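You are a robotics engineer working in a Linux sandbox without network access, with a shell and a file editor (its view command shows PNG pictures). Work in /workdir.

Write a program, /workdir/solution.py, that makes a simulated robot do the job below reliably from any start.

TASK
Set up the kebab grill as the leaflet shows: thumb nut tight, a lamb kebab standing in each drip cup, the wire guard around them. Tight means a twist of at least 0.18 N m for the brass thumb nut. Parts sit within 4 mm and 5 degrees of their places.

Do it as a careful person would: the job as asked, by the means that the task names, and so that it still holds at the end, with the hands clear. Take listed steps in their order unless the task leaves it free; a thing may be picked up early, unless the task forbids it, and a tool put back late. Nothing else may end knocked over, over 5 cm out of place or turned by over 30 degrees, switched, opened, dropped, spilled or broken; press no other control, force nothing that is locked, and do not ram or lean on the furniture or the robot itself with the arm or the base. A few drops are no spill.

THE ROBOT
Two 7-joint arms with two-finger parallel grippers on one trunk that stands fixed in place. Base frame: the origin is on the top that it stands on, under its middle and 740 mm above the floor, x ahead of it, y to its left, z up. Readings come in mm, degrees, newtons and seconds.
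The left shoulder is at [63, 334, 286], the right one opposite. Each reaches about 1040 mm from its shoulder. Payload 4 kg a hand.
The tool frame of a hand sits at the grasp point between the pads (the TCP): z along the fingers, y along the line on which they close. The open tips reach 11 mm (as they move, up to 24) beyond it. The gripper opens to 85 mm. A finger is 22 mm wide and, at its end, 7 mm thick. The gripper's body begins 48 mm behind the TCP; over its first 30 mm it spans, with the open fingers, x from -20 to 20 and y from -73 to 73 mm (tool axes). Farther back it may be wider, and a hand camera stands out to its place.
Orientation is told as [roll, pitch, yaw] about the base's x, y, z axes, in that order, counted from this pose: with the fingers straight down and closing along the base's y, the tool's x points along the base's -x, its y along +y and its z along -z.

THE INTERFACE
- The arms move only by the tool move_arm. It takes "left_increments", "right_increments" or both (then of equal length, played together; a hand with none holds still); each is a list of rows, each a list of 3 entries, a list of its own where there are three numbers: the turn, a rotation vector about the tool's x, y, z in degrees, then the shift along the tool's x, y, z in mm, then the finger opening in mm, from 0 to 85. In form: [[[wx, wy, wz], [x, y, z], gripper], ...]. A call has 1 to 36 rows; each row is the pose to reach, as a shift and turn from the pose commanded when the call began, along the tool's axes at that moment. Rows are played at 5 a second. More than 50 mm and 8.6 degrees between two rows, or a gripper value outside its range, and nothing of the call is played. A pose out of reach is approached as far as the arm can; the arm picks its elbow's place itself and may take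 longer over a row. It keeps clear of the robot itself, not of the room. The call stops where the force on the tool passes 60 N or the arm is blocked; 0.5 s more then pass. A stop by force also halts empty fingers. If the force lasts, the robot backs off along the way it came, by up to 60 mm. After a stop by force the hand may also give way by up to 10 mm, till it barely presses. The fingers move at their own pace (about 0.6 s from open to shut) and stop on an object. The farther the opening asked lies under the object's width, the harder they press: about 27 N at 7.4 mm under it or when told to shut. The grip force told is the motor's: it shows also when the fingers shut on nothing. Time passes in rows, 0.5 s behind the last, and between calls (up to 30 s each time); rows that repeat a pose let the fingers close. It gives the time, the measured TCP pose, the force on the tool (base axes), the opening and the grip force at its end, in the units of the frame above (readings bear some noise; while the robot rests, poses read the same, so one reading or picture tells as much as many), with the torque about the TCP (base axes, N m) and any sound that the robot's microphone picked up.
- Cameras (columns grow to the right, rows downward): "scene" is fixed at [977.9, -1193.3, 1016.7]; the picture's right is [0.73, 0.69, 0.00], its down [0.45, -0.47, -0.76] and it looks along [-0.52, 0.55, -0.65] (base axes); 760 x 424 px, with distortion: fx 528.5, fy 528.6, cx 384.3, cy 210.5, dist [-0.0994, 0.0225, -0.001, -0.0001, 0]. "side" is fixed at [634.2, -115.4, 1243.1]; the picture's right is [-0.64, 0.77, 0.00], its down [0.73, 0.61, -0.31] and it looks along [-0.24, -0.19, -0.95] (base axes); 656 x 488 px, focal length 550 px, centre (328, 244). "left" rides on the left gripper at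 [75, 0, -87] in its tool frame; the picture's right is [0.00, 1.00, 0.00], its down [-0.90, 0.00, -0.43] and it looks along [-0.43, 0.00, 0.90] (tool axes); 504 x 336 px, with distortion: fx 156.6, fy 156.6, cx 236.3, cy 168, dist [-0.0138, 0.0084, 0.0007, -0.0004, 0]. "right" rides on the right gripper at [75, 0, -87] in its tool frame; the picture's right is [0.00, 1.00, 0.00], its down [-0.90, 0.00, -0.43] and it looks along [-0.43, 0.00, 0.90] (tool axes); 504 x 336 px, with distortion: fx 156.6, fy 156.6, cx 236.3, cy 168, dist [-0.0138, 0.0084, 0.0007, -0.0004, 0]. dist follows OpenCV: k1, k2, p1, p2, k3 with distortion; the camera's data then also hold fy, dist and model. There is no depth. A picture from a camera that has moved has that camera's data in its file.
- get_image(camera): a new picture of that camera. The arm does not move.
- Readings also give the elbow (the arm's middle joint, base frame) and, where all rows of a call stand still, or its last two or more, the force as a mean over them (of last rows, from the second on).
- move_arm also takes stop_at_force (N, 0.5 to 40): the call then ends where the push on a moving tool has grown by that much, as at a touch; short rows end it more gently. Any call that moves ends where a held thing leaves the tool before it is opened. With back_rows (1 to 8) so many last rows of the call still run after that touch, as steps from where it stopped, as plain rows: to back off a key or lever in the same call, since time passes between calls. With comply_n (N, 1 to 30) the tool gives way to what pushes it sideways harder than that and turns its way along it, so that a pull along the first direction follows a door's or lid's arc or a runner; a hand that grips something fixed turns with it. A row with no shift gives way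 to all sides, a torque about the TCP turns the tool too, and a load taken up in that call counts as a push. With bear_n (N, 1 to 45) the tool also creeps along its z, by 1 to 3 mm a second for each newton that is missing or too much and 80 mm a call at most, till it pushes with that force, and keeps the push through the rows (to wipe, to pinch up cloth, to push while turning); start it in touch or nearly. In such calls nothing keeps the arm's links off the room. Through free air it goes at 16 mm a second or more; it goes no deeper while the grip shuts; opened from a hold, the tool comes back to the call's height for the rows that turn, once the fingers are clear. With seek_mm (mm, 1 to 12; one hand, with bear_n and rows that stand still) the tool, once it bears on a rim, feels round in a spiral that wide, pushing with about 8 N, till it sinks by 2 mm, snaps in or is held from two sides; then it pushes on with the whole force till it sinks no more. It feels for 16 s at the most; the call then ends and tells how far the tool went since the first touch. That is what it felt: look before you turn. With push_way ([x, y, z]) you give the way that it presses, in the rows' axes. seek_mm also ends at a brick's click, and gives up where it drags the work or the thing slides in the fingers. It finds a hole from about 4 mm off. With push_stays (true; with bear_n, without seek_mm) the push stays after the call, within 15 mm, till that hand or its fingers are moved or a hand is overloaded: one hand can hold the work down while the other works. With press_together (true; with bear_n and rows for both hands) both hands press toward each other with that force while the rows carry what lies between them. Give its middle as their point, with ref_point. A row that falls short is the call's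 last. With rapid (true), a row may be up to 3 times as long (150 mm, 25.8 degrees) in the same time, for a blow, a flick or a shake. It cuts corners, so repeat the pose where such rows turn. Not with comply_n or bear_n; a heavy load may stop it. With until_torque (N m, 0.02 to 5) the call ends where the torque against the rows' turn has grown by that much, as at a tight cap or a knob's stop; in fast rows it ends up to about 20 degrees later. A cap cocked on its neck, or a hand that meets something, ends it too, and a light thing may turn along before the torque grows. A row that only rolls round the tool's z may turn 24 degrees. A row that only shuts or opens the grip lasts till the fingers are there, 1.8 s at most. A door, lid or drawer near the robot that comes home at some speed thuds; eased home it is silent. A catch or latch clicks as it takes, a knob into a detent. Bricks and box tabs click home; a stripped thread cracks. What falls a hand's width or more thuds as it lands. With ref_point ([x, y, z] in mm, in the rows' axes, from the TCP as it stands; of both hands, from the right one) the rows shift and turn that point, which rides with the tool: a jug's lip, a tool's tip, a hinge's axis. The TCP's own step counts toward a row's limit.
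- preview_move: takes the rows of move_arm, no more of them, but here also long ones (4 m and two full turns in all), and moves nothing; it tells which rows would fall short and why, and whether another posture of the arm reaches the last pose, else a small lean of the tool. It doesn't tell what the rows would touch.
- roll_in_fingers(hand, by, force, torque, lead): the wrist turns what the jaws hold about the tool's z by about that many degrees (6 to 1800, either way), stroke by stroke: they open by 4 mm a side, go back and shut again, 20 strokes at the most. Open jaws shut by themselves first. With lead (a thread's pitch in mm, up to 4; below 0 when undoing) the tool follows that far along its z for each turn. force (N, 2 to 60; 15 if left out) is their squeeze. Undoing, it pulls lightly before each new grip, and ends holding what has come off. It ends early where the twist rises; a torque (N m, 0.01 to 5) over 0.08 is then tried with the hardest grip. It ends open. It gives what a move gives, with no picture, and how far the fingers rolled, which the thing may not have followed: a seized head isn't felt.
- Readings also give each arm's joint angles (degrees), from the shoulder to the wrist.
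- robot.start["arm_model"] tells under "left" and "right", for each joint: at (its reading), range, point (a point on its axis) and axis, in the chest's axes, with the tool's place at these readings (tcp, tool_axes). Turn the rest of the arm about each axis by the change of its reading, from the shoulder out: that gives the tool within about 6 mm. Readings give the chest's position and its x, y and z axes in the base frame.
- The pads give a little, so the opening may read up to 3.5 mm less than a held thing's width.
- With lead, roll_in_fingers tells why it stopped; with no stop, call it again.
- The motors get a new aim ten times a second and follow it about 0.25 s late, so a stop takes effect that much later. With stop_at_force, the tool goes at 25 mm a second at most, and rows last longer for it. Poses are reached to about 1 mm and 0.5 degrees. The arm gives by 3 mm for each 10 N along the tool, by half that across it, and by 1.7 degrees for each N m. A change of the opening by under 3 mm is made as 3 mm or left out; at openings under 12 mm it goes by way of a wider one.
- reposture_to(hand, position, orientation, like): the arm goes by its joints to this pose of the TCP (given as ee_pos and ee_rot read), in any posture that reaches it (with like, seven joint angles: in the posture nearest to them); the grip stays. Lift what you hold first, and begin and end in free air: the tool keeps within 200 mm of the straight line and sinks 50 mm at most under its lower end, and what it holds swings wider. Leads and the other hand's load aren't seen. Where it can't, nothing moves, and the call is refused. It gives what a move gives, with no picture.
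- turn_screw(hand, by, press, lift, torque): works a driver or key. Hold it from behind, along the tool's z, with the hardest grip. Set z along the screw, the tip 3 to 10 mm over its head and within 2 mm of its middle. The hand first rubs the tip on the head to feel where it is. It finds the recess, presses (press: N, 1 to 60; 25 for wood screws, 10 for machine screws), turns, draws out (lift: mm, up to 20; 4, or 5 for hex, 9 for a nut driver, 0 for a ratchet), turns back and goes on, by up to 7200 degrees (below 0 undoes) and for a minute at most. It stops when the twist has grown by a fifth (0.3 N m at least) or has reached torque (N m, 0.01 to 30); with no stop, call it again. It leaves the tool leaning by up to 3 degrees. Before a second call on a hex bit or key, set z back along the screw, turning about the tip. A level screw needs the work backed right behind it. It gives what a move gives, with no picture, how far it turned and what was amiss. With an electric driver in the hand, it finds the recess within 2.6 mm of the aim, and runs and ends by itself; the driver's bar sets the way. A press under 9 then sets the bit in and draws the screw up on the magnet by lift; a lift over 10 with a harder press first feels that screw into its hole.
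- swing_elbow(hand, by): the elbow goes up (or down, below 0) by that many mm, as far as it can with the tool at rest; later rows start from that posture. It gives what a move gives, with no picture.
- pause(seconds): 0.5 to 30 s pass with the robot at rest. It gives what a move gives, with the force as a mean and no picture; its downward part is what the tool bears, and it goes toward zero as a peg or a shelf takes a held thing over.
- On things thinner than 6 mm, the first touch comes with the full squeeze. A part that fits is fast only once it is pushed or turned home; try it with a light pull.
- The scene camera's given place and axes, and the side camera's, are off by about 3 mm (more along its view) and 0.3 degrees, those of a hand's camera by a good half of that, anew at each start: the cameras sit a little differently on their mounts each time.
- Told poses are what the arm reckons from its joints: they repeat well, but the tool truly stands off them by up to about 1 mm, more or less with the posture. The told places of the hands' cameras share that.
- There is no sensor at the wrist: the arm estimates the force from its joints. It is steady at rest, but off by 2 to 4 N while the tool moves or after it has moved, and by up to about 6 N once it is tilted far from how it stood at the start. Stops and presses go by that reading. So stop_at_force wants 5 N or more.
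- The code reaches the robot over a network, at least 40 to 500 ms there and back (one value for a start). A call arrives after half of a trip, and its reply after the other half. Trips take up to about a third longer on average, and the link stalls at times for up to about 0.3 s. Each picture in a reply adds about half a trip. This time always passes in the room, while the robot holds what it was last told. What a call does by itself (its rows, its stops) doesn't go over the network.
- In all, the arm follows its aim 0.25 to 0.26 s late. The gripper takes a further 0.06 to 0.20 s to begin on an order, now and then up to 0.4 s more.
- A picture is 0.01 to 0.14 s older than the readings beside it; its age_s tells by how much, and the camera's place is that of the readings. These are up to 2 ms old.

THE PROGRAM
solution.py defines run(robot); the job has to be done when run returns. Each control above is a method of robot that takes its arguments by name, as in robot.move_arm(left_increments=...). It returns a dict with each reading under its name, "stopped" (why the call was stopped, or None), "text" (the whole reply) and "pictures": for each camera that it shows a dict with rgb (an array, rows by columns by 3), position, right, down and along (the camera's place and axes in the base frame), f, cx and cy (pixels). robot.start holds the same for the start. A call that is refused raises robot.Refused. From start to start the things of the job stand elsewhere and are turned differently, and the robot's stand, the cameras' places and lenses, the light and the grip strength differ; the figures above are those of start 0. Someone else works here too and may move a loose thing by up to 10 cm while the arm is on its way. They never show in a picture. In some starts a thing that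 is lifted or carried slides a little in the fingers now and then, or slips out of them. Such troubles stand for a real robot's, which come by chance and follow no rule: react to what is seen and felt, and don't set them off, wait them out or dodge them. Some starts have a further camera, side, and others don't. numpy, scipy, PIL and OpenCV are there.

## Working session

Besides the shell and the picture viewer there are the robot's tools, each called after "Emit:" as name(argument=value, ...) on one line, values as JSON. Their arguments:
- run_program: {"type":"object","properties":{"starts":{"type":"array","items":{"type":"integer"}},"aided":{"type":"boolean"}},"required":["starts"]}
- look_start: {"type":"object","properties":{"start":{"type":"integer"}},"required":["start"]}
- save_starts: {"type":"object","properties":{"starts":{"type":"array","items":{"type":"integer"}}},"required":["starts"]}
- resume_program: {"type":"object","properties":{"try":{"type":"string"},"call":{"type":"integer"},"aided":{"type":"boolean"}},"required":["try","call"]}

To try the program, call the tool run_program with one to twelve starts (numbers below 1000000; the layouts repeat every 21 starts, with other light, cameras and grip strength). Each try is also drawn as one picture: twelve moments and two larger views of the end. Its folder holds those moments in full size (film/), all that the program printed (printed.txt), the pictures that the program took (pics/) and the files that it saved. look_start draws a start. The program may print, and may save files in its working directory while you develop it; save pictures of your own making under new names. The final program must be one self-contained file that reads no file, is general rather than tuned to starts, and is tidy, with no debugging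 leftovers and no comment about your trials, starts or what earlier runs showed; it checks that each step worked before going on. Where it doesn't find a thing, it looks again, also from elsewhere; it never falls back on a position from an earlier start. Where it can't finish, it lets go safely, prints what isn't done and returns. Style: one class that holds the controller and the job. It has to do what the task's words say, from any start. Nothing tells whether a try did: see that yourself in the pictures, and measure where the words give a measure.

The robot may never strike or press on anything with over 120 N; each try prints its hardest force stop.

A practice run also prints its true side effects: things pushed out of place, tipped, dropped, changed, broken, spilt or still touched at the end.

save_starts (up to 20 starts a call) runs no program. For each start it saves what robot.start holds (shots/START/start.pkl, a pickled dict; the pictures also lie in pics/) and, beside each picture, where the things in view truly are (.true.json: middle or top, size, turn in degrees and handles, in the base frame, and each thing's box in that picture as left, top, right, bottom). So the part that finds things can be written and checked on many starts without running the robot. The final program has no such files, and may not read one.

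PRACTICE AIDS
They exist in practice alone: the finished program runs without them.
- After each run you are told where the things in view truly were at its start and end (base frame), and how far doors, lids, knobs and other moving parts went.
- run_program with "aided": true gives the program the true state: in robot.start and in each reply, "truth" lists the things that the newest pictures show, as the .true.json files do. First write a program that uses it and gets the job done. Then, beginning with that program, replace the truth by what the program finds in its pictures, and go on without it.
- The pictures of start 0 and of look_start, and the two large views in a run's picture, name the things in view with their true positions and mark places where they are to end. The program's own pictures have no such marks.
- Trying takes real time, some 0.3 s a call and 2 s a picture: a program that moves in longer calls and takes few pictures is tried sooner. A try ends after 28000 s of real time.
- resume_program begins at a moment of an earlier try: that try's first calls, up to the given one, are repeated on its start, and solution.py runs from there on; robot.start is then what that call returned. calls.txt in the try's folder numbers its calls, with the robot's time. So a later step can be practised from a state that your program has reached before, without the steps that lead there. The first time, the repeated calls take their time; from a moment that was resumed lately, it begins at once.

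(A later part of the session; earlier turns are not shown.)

Emit:
run_program(starts=[0,1,2,3,4,6,7,8,9,12,16,18], aided=true)

```text
start 0: the program ran to its end; ended at 2100 s after 1032 calls; force stops 0; side effects: none; picture: runs/036_start0/film.png
truly, at the start (base frame, mm): orange grill base middle [245.0, -250.0, 102.0], turned 90.0 degrees; ceramic ring middle [215.0, -429.0, 19.0], turned 90.0 degrees; glass tube middle [215.0, -651.0, 75.0], turned 90.0 degrees; tube cap middle [141.0, -486.0, 7.0], turned -152.0 degrees; drip cup middle [381.0, -707.0, 18.0], turned 43.0 degrees; lamb kebab middle [383.0, -79.0, 100.0], turned 90.0 degrees; drip cup middle [418.0, -583.0, 27.0], turned -111.0 degrees; lamb kebab middle [323.0, -82.0, 100.0], turned 140.0 degrees; drip cup middle [375.0, -503.0, 27.0], turned 90.0 degrees; lamb kebab middle [263.0, -79.0, 100.0], turned -170.0 degrees; drip cup middle [455.0, -317.0, 17.0], turned -89.0 degrees; lamb kebab middle [207.0, -83.0, 100.0], turned -120.0 degrees; drip cup middle [298.0, -682.0, 27.0], turned -149.0 degrees; lamb kebab middle [357.0, -31.0, 100.0], turned -70.0 degrees; drip cup middle [131.0, -666.0, 17.0], turned -108.0 degrees; lamb kebab middle [297.0, -27.0, 100.0], turned -20.0 degrees
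truly, at the end (base frame, mm): orange grill base middle [245.0, -250.0, 102.0], turned 90.0 degrees; ceramic ring middle [244.0, -250.0, 56.0], turned 161.0 degrees; glass tube middle [244.0, -249.0, 123.0], turned -80.0 degrees; tube cap middle [245.0, -250.0, 189.0], turned -32.0 degrees; drip cup middle [287.0, -303.0, 65.0], turned 120.0 degrees; lamb kebab middle [285.0, -200.0, 148.0], turned 101.0 degrees; drip cup middle [287.0, -196.0, 65.0], turned -103.0 degrees; lamb kebab middle [326.0, -85.0, 100.0], turned 143.0 degrees; drip cup middle [312.0, -250.0, 65.0], turned -180.0 degrees; lamb kebab middle [102.0, -215.0, 13.0], turned -55.0 degrees; drip cup middle [201.0, -192.0, 72.0], turned -28.0 degrees; lamb kebab middle [184.0, -226.0, 148.0], turned 48.0 degrees; drip cup middle [183.0, -221.0, 65.0], turned 70.0 degrees; lamb kebab middle [323.0, -56.0, 111.0], turned -52.0 degrees; drip cup middle [133.0, -313.0, 23.0], turned -35.0 degrees; lamb kebab middle [108.0, -159.0, 13.0], turned -66.0 degrees
TIME CAP

start 1: the program ran to its end; ended at 1462 s after 693 calls; force stops 0; side effects: none; picture: runs/036_start1/film.png
truly, at the start (base frame, mm): orange grill base middle [295.0, -300.0, 102.0], turned 90.0 degrees; ceramic ring middle [194.0, -484.0, 9.0], turned -20.0 degrees; glass tube middle [186.0, -611.0, 65.0], turned 93.0 degrees; tube cap middle [282.0, -503.0, 17.0], turned 93.0 degrees; drip cup middle [400.0, -792.0, 17.0], turned 35.0 degrees; lamb kebab middle [433.0, -129.0, 100.0], turned 90.0 degrees; drip cup middle [463.0, -644.0, 27.0], turned -145.0 degrees; lamb kebab middle [373.0, -132.0, 100.0], turned 140.0 degrees; drip cup middle [425.0, -553.0, 27.0], turned 90.0 degrees; lamb kebab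 middle [313.0, -129.0, 100.0], turned -170.0 degrees; drip cup middle [487.0, -486.0, 18.0], turned 163.0 degrees; lamb kebab middle [257.0, -133.0, 100.0], turned -120.0 degrees; drip cup middle [296.0, -703.0, 27.0], turned 84.0 degrees; lamb kebab middle [407.0, -81.0, 100.0], turned -70.0 degrees; drip cup middle [246.0, -794.0, 17.0], turned -96.0 degrees; lamb kebab middle [347.0, -77.0, 100.0], turned -20.0 degrees
truly, at the end (base frame, mm): orange grill base middle [295.0, -300.0, 102.0], turned 90.0 degrees; ceramic ring middle [295.0, -300.0, 56.0], turned -81.0 degrees; glass tube middle [295.0, -300.0, 123.0], turned 88.0 degrees; tube cap middle [295.0, -300.0, 189.0], turned -147.0 degrees; drip cup middle [338.0, -353.0, 65.0], turned 135.0 degrees; lamb kebab middle [339.0, -249.0, 148.0], turned -70.0 degrees; drip cup middle [338.0, -246.0, 65.0], turned -99.0 degrees; lamb kebab middle [342.0, -355.0, 148.0], turned 120.0 degrees; drip cup middle [364.0, -300.0, 65.0], turned -106.0 degrees; lamb kebab middle [367.0, -298.0, 148.0], turned 110.0 degrees; drip cup middle [281.0, -234.0, 65.0], turned -130.0 degrees; lamb kebab middle [233.0, -270.0, 148.0], turned 70.0 degrees; drip cup middle [234.0, -329.0, 65.0], turned -139.0 degrees; lamb kebab middle [279.0, -238.0, 148.0], turned 51.0 degrees; drip cup middle [280.0, -367.0, 65.0], turned -51.0 degrees; lamb kebab middle [230.0, -333.0, 148.0], turned 11.0 degrees

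start 2: the program ran to its end; ended at 1352 s after 700 calls; force stops 0; side effects: none; picture: runs/036_start2/film.png
truly, at the start (base frame, mm): orange grill base middle [243.0, -292.0, 102.0], turned 89.0 degrees; ceramic ring middle [145.0, -490.0, 14.0], turned 110.0 degrees; glass tube middle [245.0, -841.0, 23.0], turned 180.0 degrees; tube cap middle [223.0, -524.0, 17.0], turned -95.0 degrees; drip cup middle [404.0, -757.0, 21.0], turned 179.0 degrees; lamb kebab middle [383.0, -129.0, 100.0], turned 90.0 degrees; drip cup middle [417.0, -627.0, 27.0], turned -69.0 degrees; lamb kebab middle [323.0, -132.0, 100.0], turned 140.0 degrees; drip cup middle [375.0, -553.0, 27.0], turned 90.0 degrees; lamb kebab middle [263.0, -129.0, 100.0], turned -170.0 degrees; drip cup middle [450.0, -313.0, 17.0], turned -48.0 degrees; lamb kebab middle [207.0, -133.0, 100.0], turned -120.0 degrees; drip cup middle [321.0, -639.0, 27.0], turned 62.0 degrees; lamb kebab middle [357.0, -81.0, 100.0], turned -70.0 degrees; drip cup middle [156.0, -613.0, 22.0], turned -175.0 degrees; lamb kebab middle [297.0, -77.0, 100.0], turned -20.0 degrees
truly, at the end (base frame, mm): orange grill base middle [243.0, -292.0, 102.0], turned 89.0 degrees; ceramic ring middle [243.0, -293.0, 56.0], turned 59.0 degrees; glass tube middle [243.0, -292.0, 123.0], turned -175.0 degrees; tube cap middle [243.0, -292.0, 189.0], turned -94.0 degrees; drip cup middle [229.0, -225.0, 65.0], turned -132.0 degrees; lamb kebab middle [283.0, -343.0, 148.0], turned 58.0 degrees; drip cup middle [182.0, -321.0, 65.0], turned 10.0 degrees; lamb kebab middle [288.0, -238.0, 148.0], turned -51.0 degrees; drip cup middle [287.0, -239.0, 65.0], turned 129.0 degrees; lamb kebab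 middle [310.0, -296.0, 148.0], turned -101.0 degrees; drip cup middle [312.0, -293.0, 65.0], turned -109.0 degrees; lamb kebab middle [178.0, -319.0, 148.0], turned -142.0 degrees; drip cup middle [228.0, -359.0, 65.0], turned 127.0 degrees; lamb kebab middle [226.0, -228.0, 148.0], turned 50.0 degrees; drip cup middle [183.0, -262.0, 65.0], turned 13.0 degrees; lamb kebab middle [222.0, -359.0, 148.0], turned 179.0 degrees

start 3: the program ran to its end; ended at 2105 s after 1008 calls; force stops 0; side effects: none; picture: runs/036_start3/film.png
truly, at the start (base frame, mm): orange grill base middle [195.0, 150.0, 102.0], turned 90.0 degrees; ceramic ring middle [165.0, -29.0, 19.0], turned 90.0 degrees; glass tube middle [204.0, -246.0, 75.0], turned -99.0 degrees; tube cap middle [165.0, -103.0, 17.0], turned 90.0 degrees; drip cup middle [273.0, -268.0, 27.0], turned 82.0 degrees; lamb kebab middle [333.0, 321.0, 100.0], turned 90.0 degrees; drip cup middle [222.0, -350.0, 17.0], turned 28.0 degrees; lamb kebab middle [273.0, 318.0, 100.0], turned 140.0 degrees; drip cup middle [325.0, -103.0, 27.0], turned 90.0 degrees; lamb kebab middle [213.0, 321.0, 100.0], turned -170.0 degrees; drip cup middle [403.0, -72.0, 17.0], turned 38.0 degrees; lamb kebab middle [157.0, 317.0, 100.0], turned -120.0 degrees; drip cup middle [85.0, -162.0, 17.0], turned 118.0 degrees; lamb kebab middle [307.0, 369.0, 100.0], turned -70.0 degrees; drip cup middle [245.0, -177.0, 27.0], turned 90.0 degrees; lamb kebab middle [247.0, 373.0, 100.0], turned -20.0 degrees
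truly, at the end (base frame, mm): orange grill base middle [195.0, 150.0, 102.0], turned 90.0 degrees; ceramic ring middle [196.0, 151.0, 56.0], turned -140.0 degrees; glass tube middle [195.0, 151.0, 123.0], turned -59.0 degrees; tube cap middle [195.0, 150.0, 189.0], turned 109.0 degrees; drip cup middle [181.0, 216.0, 65.0], turned 90.0 degrees; lamb kebab middle [139.0, 118.0, 148.0], turned 0.0 degrees; drip cup middle [135.0, 121.0, 65.0], turned -100.0 degrees; lamb kebab middle [237.0, 93.0, 148.0], turned 59.0 degrees; drip cup middle [264.0, 150.0, 65.0], turned 79.0 degrees; lamb kebab middle [111.0, 378.0, 38.0], turned -129.0 degrees; drip cup middle [181.0, 83.0, 65.0], turned 80.0 degrees; lamb kebab middle [177.0, 219.0, 148.0], turned 180.0 degrees; drip cup middle [238.0, 97.0, 65.0], turned 60.0 degrees; lamb kebab middle [234.0, 202.0, 148.0], turned 0.0 degrees; drip cup middle [238.0, 203.0, 65.0], turned 90.0 degrees; lamb kebab middle [266.0, 155.0, 148.0], turned -79.0 degrees
TIME CAP

start 4: the program ran to its end; ended at 1252 s after 648 calls; force stops 0; side effects: none; picture: runs/036_start4/film.png
truly, at the start (base frame, mm): orange grill base middle [343.0, -292.0, 102.0], turned 94.0 degrees; ceramic ring middle [315.0, -479.0, 19.0], turned 90.0 degrees; glass tube middle [244.0, -732.0, 65.0], turned -50.0 degrees; tube cap middle [242.0, -498.0, 7.0], turned 178.0 degrees; drip cup middle [526.0, -753.0, 22.0], turned -82.0 degrees; lamb kebab middle [483.0, -129.0, 100.0], turned 90.0 degrees; drip cup middle [451.0, -764.0, 17.0], turned -137.0 degrees; lamb kebab middle [423.0, -132.0, 100.0], turned 140.0 degrees; drip cup middle [537.0, -564.0, 18.0], turned 19.0 degrees; lamb kebab middle [363.0, -129.0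, 100.0], turned -170.0 degrees; drip cup middle [551.0, -452.0, 17.0], turned -176.0 degrees; lamb kebab middle [307.0, -133.0, 100.0], turned -120.0 degrees; drip cup middle [362.0, -729.0, 27.0], turned -120.0 degrees; lamb kebab middle [457.0, -81.0, 100.0], turned -70.0 degrees; drip cup middle [446.0, -649.0, 27.0], turned -11.0 degrees; lamb kebab middle [397.0, -77.0, 100.0], turned -20.0 degrees
truly, at the end (base frame, mm): orange grill base middle [343.0, -292.0, 102.0], turned 94.0 degrees; ceramic ring middle [344.0, -292.0, 56.0], turned 144.0 degrees; glass tube middle [344.0, -292.0, 123.0], turned -56.0 degrees; tube cap middle [344.0, -292.0, 189.0], turned -68.0 degrees; drip cup middle [324.0, -227.0, 65.0], turned -126.0 degrees; lamb kebab middle [386.0, -234.0, 148.0], turned -67.0 degrees; drip cup middle [279.0, -268.0, 65.0], turned 105.0 degrees; lamb kebab middle [393.0, -345.0, 148.0], turned 124.0 degrees; drip cup middle [412.0, -286.0, 65.0], turned 176.0 degrees; lamb kebab middle [412.0, -283.0, 148.0], turned 105.0 degrees; drip cup middle [381.0, -236.0, 65.0], turned -176.0 degrees; lamb kebab middle [330.0, -358.0, 148.0], turned 154.0 degrees; drip cup middle [334.0, -360.0, 65.0], turned -89.0 degrees; lamb kebab middle [290.0, -328.0, 148.0], turned -6.0 degrees; drip cup middle [390.0, -341.0, 65.0], turned 52.0 degrees; lamb kebab middle [284.0, -268.0, 148.0], turned 107.0 degrees

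start 6: the program ran to its end; ended at 1483 s after 747 calls; force stops 0; side effects: none; picture: runs/036_start6/film.png
truly, at the start (base frame, mm): orange grill base middle [244.0, -301.0, 102.0], turned 90.0 degrees; ceramic ring middle [215.0, -479.0, 19.0], turned 90.0 degrees; glass tube middle [66.0, -629.0, 22.0], turned -86.0 degrees; tube cap middle [145.0, -540.0, 7.0], turned -118.0 degrees; drip cup middle [300.0, -699.0, 27.0], turned 134.0 degrees; lamb kebab middle [383.0, -129.0, 100.0], turned 90.0 degrees; drip cup middle [216.0, -780.0, 17.0], turned 109.0 degrees; lamb kebab middle [323.0, -132.0, 100.0], turned 140.0 degrees; drip cup middle [375.0, -553.0, 27.0], turned 90.0 degrees; lamb kebab middle [263.0, -129.0, 100.0], turned -170.0 degrees; drip cup middle [437.0, -491.0, 18.0], turned 178.0 degrees; lamb kebab middle [207.0, -133.0, 100.0], turned -120.0 degrees; drip cup middle [315.0, -781.0, 17.0], turned 132.0 degrees; lamb kebab middle [357.0, -81.0, 100.0], turned -70.0 degrees; drip cup middle [295.0, -627.0, 27.0], turned 90.0 degrees; lamb kebab middle [297.0, -77.0, 100.0], turned -20.0 degrees
truly, at the end (base frame, mm): orange grill base middle [244.0, -301.0, 102.0], turned 90.0 degrees; ceramic ring middle [245.0, -301.0, 56.0], turned 120.0 degrees; glass tube middle [245.0, -301.0, 123.0], turned 162.0 degrees; tube cap middle [244.0, -301.0, 189.0], turned -129.0 degrees; drip cup middle [286.0, -355.0, 65.0], turned -167.0 degrees; lamb kebab middle [230.0, -240.0, 148.0], turned -150.0 degrees; drip cup middle [229.0, -368.0, 65.0], turned 39.0 degrees; lamb kebab middle [287.0, -359.0, 148.0], turned 80.0 degrees; drip cup middle [312.0, -302.0, 65.0], turned 180.0 degrees; lamb kebab middle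 [314.0, -300.0, 148.0], turned 110.0 degrees; drip cup middle [229.0, -236.0, 65.0], turned -104.0 degrees; lamb kebab middle [180.0, -334.0, 148.0], turned -141.0 degrees; drip cup middle [183.0, -331.0, 65.0], turned 23.0 degrees; lamb kebab middle [290.0, -249.0, 148.0], turned 99.0 degrees; drip cup middle [288.0, -249.0, 65.0], turned 180.0 degrees; lamb kebab middle [184.0, -272.0, 148.0], turned -20.0 degrees

start 7: the program ran to its end; ended at 1220 s after 647 calls; force stops 0; side effects: none; picture: runs/036_start7/film.png
truly, at the start (base frame, mm): orange grill base middle [295.0, -300.0, 102.0], turned 90.0 degrees; ceramic ring middle [265.0, -479.0, 19.0], turned 90.0 degrees; glass tube middle [244.0, -835.0, 22.0], turned -179.0 degrees; tube cap middle [267.0, -574.0, 17.0], turned -148.0 degrees; drip cup middle [434.0, -798.0, 17.0], turned -71.0 degrees; lamb kebab middle [433.0, -129.0, 100.0], turned 90.0 degrees; drip cup middle [425.0, -627.0, 27.0], turned 90.0 degrees; lamb kebab middle [373.0, -132.0, 100.0], turned 140.0 degrees; drip cup middle [450.0, -559.0, 27.0], turned 160.0 degrees; lamb kebab middle [313.0, -129.0, 100.0], turned -170.0 degrees; drip cup middle [484.0, -483.0, 21.0], turned -16.0 degrees; lamb kebab middle [257.0, -133.0, 100.0], turned -120.0 degrees; drip cup middle [415.0, -697.0, 27.0], turned -46.0 degrees; lamb kebab middle [407.0, -81.0, 100.0], turned -70.0 degrees; drip cup middle [194.0, -604.0, 17.0], turned 88.0 degrees; lamb kebab middle [347.0, -77.0, 100.0], turned -20.0 degrees
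truly, at the end (base frame, mm): orange grill base middle [295.0, -300.0, 102.0], turned 90.0 degrees; ceramic ring middle [295.0, -300.0, 56.0], turned 50.0 degrees; glass tube middle [294.0, -301.0, 123.0], turned -154.0 degrees; tube cap middle [295.0, -300.0, 189.0], turned -56.0 degrees; drip cup middle [234.0, -330.0, 65.0], turned -19.0 degrees; lamb kebab middle [334.0, -356.0, 148.0], turned 79.0 degrees; drip cup middle [363.0, -301.0, 65.0], turned 48.0 degrees; lamb kebab middle [336.0, -252.0, 148.0], turned 161.0 degrees; drip cup middle [337.0, -247.0, 65.0], turned -81.0 degrees; lamb kebab middle [364.0, -297.0, 148.0], turned 110.0 degrees; drip cup middle [279.0, -234.0, 65.0], turned -89.0 degrees; lamb kebab middle [227.0, -271.0, 148.0], turned 70.0 degrees; drip cup middle [337.0, -354.0, 65.0], turned 61.0 degrees; lamb kebab middle [277.0, -233.0, 148.0], turned 51.0 degrees; drip cup middle [280.0, -367.0, 65.0], turned 37.0 degrees; lamb kebab middle [232.0, -327.0, 148.0], turned 10.0 degrees

start 8: the program ran to its end; ended at 2101 s after 1046 calls; force stops 0; side effects: none; picture: runs/036_start8/film.png
truly, at the start (base frame, mm): orange grill base middle [245.0, -300.0, 102.0], turned 90.0 degrees; ceramic ring middle [142.0, -583.0, 9.0], turned -47.0 degrees; glass tube middle [232.0, -697.0, 75.0], turned -167.0 degrees; tube cap middle [151.0, -489.0, 9.0], turned -49.0 degrees; drip cup middle [408.0, -757.0, 18.0], turned -129.0 degrees; lamb kebab middle [384.0, -134.0, 100.0], turned 87.0 degrees; drip cup middle [228.0, -789.0, 17.0], turned -59.0 degrees; lamb kebab middle [324.0, -133.0, 100.0], turned 137.0 degrees; drip cup middle [434.0, -548.0, 22.0], turned 97.0 degrees; lamb kebab middle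 [264.0, -127.0, 100.0], turned -173.0 degrees; drip cup middle [442.0, -359.0, 17.0], turned 5.0 degrees; lamb kebab middle [208.0, -128.0, 100.0], turned -123.0 degrees; drip cup middle [311.0, -717.0, 27.0], turned 113.0 degrees; lamb kebab middle [361.0, -85.0, 100.0], turned -73.0 degrees; drip cup middle [152.0, -667.0, 18.0], turned 62.0 degrees; lamb kebab middle [302.0, -77.0, 100.0], turned -23.0 degrees
truly, at the end (base frame, mm): orange grill base middle [245.0, -300.0, 102.0], turned 90.0 degrees; ceramic ring middle [246.0, -300.0, 56.0], turned -125.0 degrees; glass tube middle [247.0, -300.0, 123.0], turned -87.0 degrees; tube cap middle [246.0, -300.0, 189.0], turned -94.0 degrees; drip cup middle [184.0, -329.0, 65.0], turned -80.0 degrees; lamb kebab middle [349.0, -168.0, 52.0], turned 145.0 degrees; drip cup middle [285.0, -275.0, 73.0], turned 21.0 degrees; lamb kebab middle [226.0, -232.0, 148.0], turned -34.0 degrees; drip cup middle [231.0, -233.0, 65.0], turned -91.0 degrees; lamb kebab middle [262.0, -124.0, 100.0], turned -172.0 degrees; drip cup middle [314.0, -299.0, 65.0], turned 71.0 degrees; lamb kebab middle [179.0, -327.0, 148.0], turned -133.0 degrees; drip cup middle [287.0, -353.0, 65.0], turned 178.0 degrees; lamb kebab middle [376.0, -370.0, 40.0], turned -170.0 degrees; drip cup middle [230.0, -367.0, 65.0], turned 10.0 degrees; lamb kebab middle [189.0, -271.0, 148.0], turned -23.0 degrees
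TIME CAP

start 9: the program ran to its end; ended at 2102 s after 874 calls; force stops 0; side effects: none; picture: runs/036_start9/film.png
truly, at the start (base frame, mm): orange grill base middle [244.0, -309.0, 102.0], turned 88.0 degrees; ceramic ring middle [215.0, -479.0, 19.0], turned 90.0 degrees; glass tube middle [230.0, -661.0, 75.0], turned 178.0 degrees; tube cap middle [172.0, -555.0, 17.0], turned -111.0 degrees; drip cup middle [153.0, -741.0, 18.0], turned -149.0 degrees; lamb kebab middle [383.0, -129.0, 100.0], turned 90.0 degrees; drip cup middle [375.0, -627.0, 27.0], turned 90.0 degrees; lamb kebab middle [323.0, -132.0, 100.0], turned 140.0 degrees; drip cup middle [375.0, -553.0, 27.0], turned 90.0 degrees; lamb kebab middle [263.0, -129.0, 100.0], turned -170.0 degrees; drip cup middle [455.0, -422.0, 17.0], turned -71.0 degrees; lamb kebab middle [207.0, -133.0, 100.0], turned -120.0 degrees; drip cup middle [286.0, -769.0, 17.0], turned 53.0 degrees; lamb kebab middle [357.0, -81.0, 100.0], turned -70.0 degrees; drip cup middle [381.0, -755.0, 22.0], turned 180.0 degrees; lamb kebab middle [297.0, -77.0, 100.0], turned -20.0 degrees
truly, at the end (base frame, mm): orange grill base middle [244.0, -309.0, 102.0], turned 88.0 degrees; ceramic ring middle [244.0, -309.0, 56.0], turned 98.0 degrees; glass tube middle [243.0, -309.0, 123.0], turned -164.0 degrees; tube cap middle [244.0, -309.0, 189.0], turned -54.0 degrees; drip cup middle [43.0, -184.0, 17.0], turned -26.0 degrees; lamb kebab middle [235.0, -240.0, 148.0], turned 89.0 degrees; drip cup middle [261.0, -353.0, 72.0], turned -145.0 degrees; lamb kebab middle [187.0, -304.0, 68.0], turned 38.0 degrees; drip cup middle [312.0, -310.0, 65.0], turned 169.0 degrees; lamb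 kebab middle [260.0, -135.0, 100.0], turned -170.0 degrees; drip cup middle [289.0, -256.0, 65.0], turned 27.0 degrees; lamb kebab middle [81.0, -264.0, 37.0], turned -132.0 degrees; drip cup middle [149.0, -318.0, 70.0], turned 3.0 degrees; lamb kebab middle [348.0, -119.0, 113.0], turned -69.0 degrees; drip cup middle [232.0, -242.0, 65.0], turned 170.0 degrees; lamb kebab middle [224.0, -372.0, 148.0], turned 170.0 degrees
TIME CAP

start 12: the program ran to its end; ended at 1220 s after 632 calls; force stops 0; side effects: none; picture: runs/036_start12/film.png
truly, at the start (base frame, mm): orange grill base middle [245.0, 600.0, 102.0], turned 90.0 degrees; ceramic ring middle [215.0, 421.0, 19.0], turned 90.0 degrees; glass tube middle [242.0, 56.0, 22.0], turned 180.0 degrees; tube cap middle [176.0, 334.0, 17.0], turned -160.0 degrees; drip cup middle [351.0, 197.0, 27.0], turned 145.0 degrees; lamb kebab middle [383.0, 771.0, 100.0], turned 90.0 degrees; drip cup middle [375.0, 273.0, 27.0], turned 90.0 degrees; lamb kebab middle [323.0, 768.0, 100.0], turned 140.0 degrees; drip cup middle [375.0, 347.0, 27.0], turned 90.0 degrees; lamb kebab middle [263.0, 771.0, 100.0], turned -170.0 degrees; drip cup middle [437.0, 369.0, 18.0], turned -15.0 degrees; lamb kebab middle [207.0, 767.0, 100.0], turned -120.0 degrees; drip cup middle [328.0, 127.0, 17.0], turned -170.0 degrees; lamb kebab middle [357.0, 819.0, 100.0], turned -70.0 degrees; drip cup middle [295.0, 273.0, 27.0], turned 90.0 degrees; lamb kebab middle [297.0, 823.0, 100.0], turned -20.0 degrees
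truly, at the end (base frame, mm): orange grill base middle [245.0, 600.0, 102.0], turned 90.0 degrees; ceramic ring middle [245.0, 600.0, 56.0], turned 51.0 degrees; glass tube middle [244.0, 600.0, 123.0], turned 94.0 degrees; tube cap middle [245.0, 600.0, 189.0], turned 140.0 degrees; drip cup middle [183.0, 570.0, 65.0], turned 6.0 degrees; lamb kebab middle [311.0, 601.0, 148.0], turned 130.0 degrees; drip cup middle [288.0, 653.0, 65.0], turned 52.0 degrees; lamb kebab middle [230.0, 666.0, 148.0], turned -180.0 degrees; drip cup middle [314.0, 600.0, 65.0], turned 81.0 degrees; lamb kebab middle [288.0, 650.0, 148.0], turned -40.0 degrees; drip cup middle [229.0, 667.0, 65.0], turned 50.0 degrees; lamb kebab middle [235.0, 531.0, 148.0], turned 150.0 degrees; drip cup middle [231.0, 534.0, 65.0], turned -130.0 degrees; lamb kebab middle [182.0, 568.0, 148.0], turned -37.0 degrees; drip cup middle [185.0, 629.0, 65.0], turned 169.0 degrees; lamb kebab middle [185.0, 632.0, 148.0], turned 140.0 degrees

start 16: the program crashed; ended at 1109 s after 588 calls; force stops 0; side effects: none; picture: runs/036_start16/film.png
truly, at the start (base frame, mm): orange grill base middle [245.0, 600.0, 102.0], turned 90.0 degrees; ceramic ring middle [215.0, 421.0, 19.0], turned 90.0 degrees; glass tube middle [215.0, 199.0, 75.0], turned 90.0 degrees; tube cap middle [155.0, 350.0, 12.0], turned 79.0 degrees; drip cup middle [391.0, 161.0, 27.0], turned -108.0 degrees; lamb kebab middle [383.0, 771.0, 100.0], turned 90.0 degrees; drip cup middle [143.0, 196.0, 17.0], turned 180.0 degrees; lamb kebab middle [323.0, 768.0, 100.0], turned 140.0 degrees; drip cup middle [385.0, 303.0, 27.0], turned 92.0 degrees; lamb kebab middle [263.0, 771.0, 100.0], turned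 -170.0 degrees; drip cup middle [435.0, 637.0, 17.0], turned 153.0 degrees; lamb kebab middle [207.0, 767.0, 100.0], turned -120.0 degrees; drip cup middle [187.0, 126.0, 17.0], turned 158.0 degrees; lamb kebab middle [357.0, 819.0, 100.0], turned -70.0 degrees; drip cup middle [271.0, 121.0, 17.0], turned -57.0 degrees; lamb kebab middle [297.0, 823.0, 100.0], turned -20.0 degrees
truly, at the end (base frame, mm): orange grill base middle [245.0, 600.0, 102.0], turned 90.0 degrees; ceramic ring middle [246.0, 600.0, 56.0], turned 51.0 degrees; glass tube middle [246.0, 600.0, 123.0], turned 70.0 degrees; tube cap middle [245.0, 600.0, 189.0], turned -172.0 degrees; drip cup middle [184.0, 569.0, 65.0], turned 151.0 degrees; lamb kebab middle [287.0, 655.0, 148.0], turned 79.0 degrees; drip cup middle [230.0, 666.0, 65.0], turned 30.0 degrees; lamb kebab middle [313.0, 597.0, 148.0], turned 60.0 degrees; drip cup middle [314.0, 600.0, 65.0], turned 82.0 degrees; lamb kebab middle [226.0, 665.0, 148.0], turned -151.0 degrees; drip cup middle [183.0, 630.0, 65.0], turned -71.0 degrees; lamb kebab middle [231.0, 530.0, 148.0], turned -50.0 degrees; drip cup middle [287.0, 654.0, 65.0], turned 161.0 degrees; lamb kebab middle [292.0, 546.0, 148.0], turned -50.0 degrees; drip cup middle [230.0, 534.0, 65.0], turned -28.0 degrees; lamb kebab middle [183.0, 573.0, 148.0], turned 0.0 degrees
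Traceback (most recent call last):
  File "solution.py", line 1897, in run
    KebabGrill(robot).run()
    ~~~~~~~~~~~~~~~~~~~~~^^
  File "solution.py", line 1920, in new
    r = old(s, *a, **k)
  File "solution.py", line 1996, in run
    run0(s)
    ~~~~^^^
  File "solution.py", line 1884, in run
    self.work()
    ~~~~~~~~~^^
  File "solution.py", line 1874, in work
    self.bring(left[0])
    ~~~~~~~~~~^^^^^^^^^
  File "solution.py", line 1920, in new
    r = old(s, *a, **k)
  File "solution.py", line 1817, in bring
    plan = self.choose(kind)
  File "solution.py", line 1920, in new
    r = old(s, *a, **k)
  File "solution.py", line 715, in choose
    plans = plans or [plan for plan in [not part.fallen and self.relay(part, goals)] if plan]
                                                            ~~~~~~~~~~^^^^^^^^^^^^^
  File "solution.py", line 691, in relay
    grips = self.odd_grips(part, ZONES[kind], cramped) + (self.usual_grips(kind) if part.pose[2, 2] > .5 else [])
            ~~~~~~~~~~~~~~^^^^^^^^^^^^^^^^^^^^^^^^^^^^
  File "solution.py", line 551, in odd_grips
    poses = poses[(abs(poses[:, 2, 1]).argmin() + np.array(rolls)) % 36]
            ~~~~~^^^^^^^^^^^^^^^^^^^^^^^^^^^^^^^^^^^^^^^^^^^^^^^^^^^^^^^
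IndexError: index 18 is out of bounds for axis 0 with size 2

start 18: the program ran to its end; ended at 2102 s after 981 calls; force stops 0; side effects: none; picture: runs/036_start18/film.png
truly, at the start (base frame, mm): orange grill base middle [245.0, -240.0, 102.0], turned 88.0 degrees; ceramic ring middle [224.0, -497.0, 19.0], turned -110.0 degrees; glass tube middle [67.0, -654.0, 22.0], turned 92.0 degrees; tube cap middle [142.0, -475.0, 7.0], turned 125.0 degrees; drip cup middle [281.0, -628.0, 27.0], turned 76.0 degrees; lamb kebab middle [383.0, -79.0, 100.0], turned 90.0 degrees; drip cup middle [357.0, -633.0, 27.0], turned 61.0 degrees; lamb kebab middle [323.0, -82.0, 100.0], turned 140.0 degrees; drip cup middle [375.0, -503.0, 27.0], turned 90.0 degrees; lamb kebab middle [263.0, -79.0, 100.0], turned -170.0 degrees; drip cup middle [450.0, -422.0, 17.0], turned -55.0 degrees; lamb kebab middle [207.0, -83.0, 100.0], turned -120.0 degrees; drip cup middle [257.0, -720.0, 17.0], turned 173.0 degrees; lamb kebab middle [357.0, -31.0, 100.0], turned -70.0 degrees; drip cup middle [355.0, -730.0, 17.0], turned 111.0 degrees; lamb kebab middle [297.0, -27.0, 100.0], turned -20.0 degrees
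truly, at the end (base frame, mm): orange grill base middle [245.0, -240.0, 102.0], turned 88.0 degrees; ceramic ring middle [245.0, -240.0, 56.0], turned -131.0 degrees; glass tube middle [244.0, -239.0, 123.0], turned -6.0 degrees; tube cap middle [245.0, -240.0, 189.0], turned -118.0 degrees; drip cup middle [290.0, -189.0, 65.0], turned 64.0 degrees; lamb kebab middle [289.0, -296.0, 148.0], turned -141.0 degrees; drip cup middle [285.0, -295.0, 65.0], turned 80.0 degrees; lamb kebab middle [276.0, -212.0, 80.0], turned 73.0 degrees; drip cup middle [182.0, -267.0, 65.0], turned -64.0 degrees; lamb kebab middle [256.0, -508.0, 23.0], turned -46.0 degrees; drip cup middle [231.0, -172.0, 65.0], turned 111.0 degrees; lamb kebab middle [179.0, -272.0, 148.0], turned 68.0 degrees; drip cup middle [186.0, -208.0, 65.0], turned 12.0 degrees; lamb kebab middle [230.0, -172.0, 148.0], turned -137.0 degrees; drip cup middle [228.0, -305.0, 65.0], turned 168.0 degrees; lamb kebab middle [181.0, -209.0, 148.0], turned -22.0 degrees
TIME CAP
```

```bash
cd /workdir; for s in 1 2 4 6 7 12 16; do echo "=== $s"; grep -E '!!|-- |RELAY|END' runs/036_start$s/log.txt | grep -vE 'no way' | cut -c1-170; done
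```

```text
=== 1
[290|27] lower height 3.0 op 29.6 F [-1.9, 0.3, 2.2] stop stopped in row 8 (right hand !! HIGH
[538|29] lower height 5.0 op 13.9 F [-3.3, 0.9, -0.1] stop stopped in row 9 (right han !! HIGH
[755|37] !! take raised RuntimeError('the cup slipped out')
[758|37] -- unload 63 cup[ 426.7 -553.9   55.3]/0
[793|47] -- search [ 426.7 -553.9   72.3] 70 fallen ['cup[ 493.4 -546.2   30.3]/135'] missing []
[793|58] == choose cup[ 493.4 -546.2   30.3]/135 RELAY cup[ 348.4 -775.1    8.6]/35 right score -1.5 lean 40>63 ODD w46
[847|58] -- set_down 72 cup[ 348.4 -775.5    7.8]/35
[879|69] -- search [ 340.1 -780.3   21.8] 79 fallen ['cup[ 359.9 -779.4    2. ]/2'] missing []
[1386|85] -- search [ 298.3 -300.3    0. ] 133 fallen [] missing []
[1462|89] END ring:0 tube:0 cap:0 nut:0 cup:0 kebab:0 guard:0
=== 2
[190|30] == choose tube[ 244.6 -905.5   22.2]/89 RELAY tube[ 240. -660.   10.]/0 right score 11.4 lean 17>75 ODD w46
[224|31] -- set_down 32 tube[ 241.1 -660.    10. ]/0
[334|34] lower height 3.2 op 27.5 F [0.4, 1.2, 2.5] stop stopped in row 9 (right hand) !! HIGH
[338|34] lower height 3.1 op 27.5 F [-1.0, 0.6, 1.9] stop stopped in row 8 (right hand !! HIGH
[750|45] !! examine raised RuntimeError('the cup is not where it was seen')
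[778|57] -- search [ 155.6 -613.1   22.4] 72 fallen ['cup[ 162.6 -612.6    6.9]/26'] missing []
[787|57] !! examine raised RuntimeError('the cup is not where it was seen')
[816|70] -- search [ 155.4 -613.2   22. ] 81 fallen ['cup[ 162.4 -612.6    6.9]/25'] missing []
[830|71] -- search [ 242.1 -293.1    0. ] 85 fallen ['cup[ 162.4 -612.6    6.9]/25'] missing []
[1291|87] -- search [ 243.8 -292.     0. ] 139 fallen [] missing []
[1352|90] END ring:0 tube:0 cap:0 nut:0 cup:0 kebab:0 guard:0
=== 4
[267|29] lower height 3.0 op 28.8 F [0.8, -1.0, 2.5] stop stopped in row 8 (right hand !! HIGH
[702|38] lower height 4.5 op 13.6 F [0.8, -0.7, 1.4] stop stopped in row 10 (right han !! HIGH
[875|44] lower height 24.2 op 13.3 F [0.0, -2.1, 1.2] stop stopped in row 9 (left hand) !! HIGH
[894|44] lower height 23.2 op 13.3 F [-0.3, -1.2, 0.5] stop stopped in row 6 (left hand !! HIGH
[1199|58] -- search [ 344.3 -290.6    0. ] 122 fallen [] missing []
[1252|60] END ring:0 tube:0 cap:0 nut:0 cup:0 kebab:0 guard:0
=== 6
[40|3] track 6 [ 248.9 -302.1    0. ] -0.3 went 5.1 !! MOVED
[44|3] track 7 [ 246.3 -297.7    0. ] -0.3 went 5.1 !! MOVED
[179|29] == choose tube[   0.6 -634.6   21.9]/90 RELAY tube[ 105.4 -630.     0. ]/0 right score 11.6 lean 19>75 ODD w46
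[213|30] -- set_down 32 tube[ 105.3 -631.7    0.2]/0
[258|31] take !! REPLAN op 58.0 F [0.5, -0.2, 2.5] stop 
[258|40] !! choose raised RuntimeError('no hand gets a grip on a cap')
[308|51] -- search [ 144.6 -539.5    4.8] 44 fallen ['cap[ 145.3 -540.3    0.2]/2'] missing []
[317|52] take !! REPLAN op 58.0 F [-1.0, 0.4, 1.5] stop 
[317|59] !! choose raised RuntimeError('no hand gets a grip on a cap')
[363|71] -- search [ 144.3 -539.5    4.7] 52 fallen ['cap[ 145.1 -540.4   -0.1]/2'] missing []
[379|72] -- search [ 243.5 -302.6    0. ] 56 fallen ['cap[ 145.1 -540.4   -0.1]/2'] missing []
[386|73] take !! REPLAN op 58.0 F [-1.3, 0.9, 0.7] stop 
[386|82] !! choose raised RuntimeError('no hand gets a grip on a cap')
[438|94] -- search [ 144.1 -539.4    4.7] 64 fallen ['cap[ 145.6 -540.2    0.4]/2'] missing []
[503|96] lower height 3.1 op 29.1 F [-0.1, 0.3, 1.1] stop stopped in row 8 (right hand !! HIGH
[1427|122] -- search [ 245.2 -301.7    0. ] 145 fallen [] missing []
[1483|125] END ring:0 tube:0 cap:0 nut:0 cup:0 kebab:0 guard:0
=== 7
[154|28] == choose tube[ 243.8 -898.3   22.9]/88 RELAY tube[ 190. -770.    0.]/0 right score 12.3 lean 17>75 ODD w46
[188|29] -- set_down 32 tube[ 191.3 -770.9    0.4]/0
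[546|33] lower height 5.5 op 12.1 F [-1.4, -0.4, 0.7] stop stopped in row 9 (right han !! HIGH
[1159|55] -- search [ 296.2 -299.3    0. ] 117 fallen [] missing []
[1220|59] END ring:0 tube:0 cap:0 nut:0 cup:0 kebab:0 guard:0
=== 12
[22|2] track 3 [250.8 598.1   0. ] -0.1 went 5.1 !! MOVED
[25|2] track 4 [248.6 603.5   0. ] -0.2 went 6.0 !! MOVED
[141|29] == choose tube[243.   -8.7  22.7]/89 RELAY tube[140. 130.   0.]/0 right score 8.8 lean 13>83 ODD w46
[175|30] -- set_down 28 tube[140.  130.6   1.4]/0
[288|33] lower height 3.1 op 27.5 F [0.8, -0.2, -2.2] stop stopped in row 10 (left han !! HIGH
[294|33] lower height 3.0 op 27.5 F [0.6, -1.6, -0.7] stop stopped in row 8 (left hand !! HIGH
[702|40] !! take raised RuntimeError('the cup slipped out')
[705|40] -- unload 61 cup[439.6 369.9  44.2]/1
[742|50] -- search [439.5 369.7  61.2] 70 fallen ['cup[439.3 368.3   0.6]/3'] missing []
[780|51] lower height 6.1 op 12.0 F [-1.3, -0.2, 0.9] stop stopped in row 9 (left hand !! HIGH
[1170|64] -- search [247.4 600.8   0. ] 124 fallen [] missing []
[1220|67] END ring:0 tube:0 cap:0 nut:0 cup:0 kebab:0 guard:0
=== 16
[174|27] == choose cap[156.  350.    4.6]/15 RELAY cap[190.  930.    4.4]/0 left score 1.2 lean 30>45 ODD w50
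[210|29] -- set_down 32 cap[191.6 930.5   2.9]/1
[569|35] lower height 7.0 op 13.7 F [-0.1, -1.1, 1.2] stop stopped in row 8 (left hand !! HIGH
[1109|54] -- search [245.5 601.    0. ] 119 fallen [] missing []
[1109|55] !! choose raised IndexError('index 18 is out of bounds for axis 0 with size 2')
```

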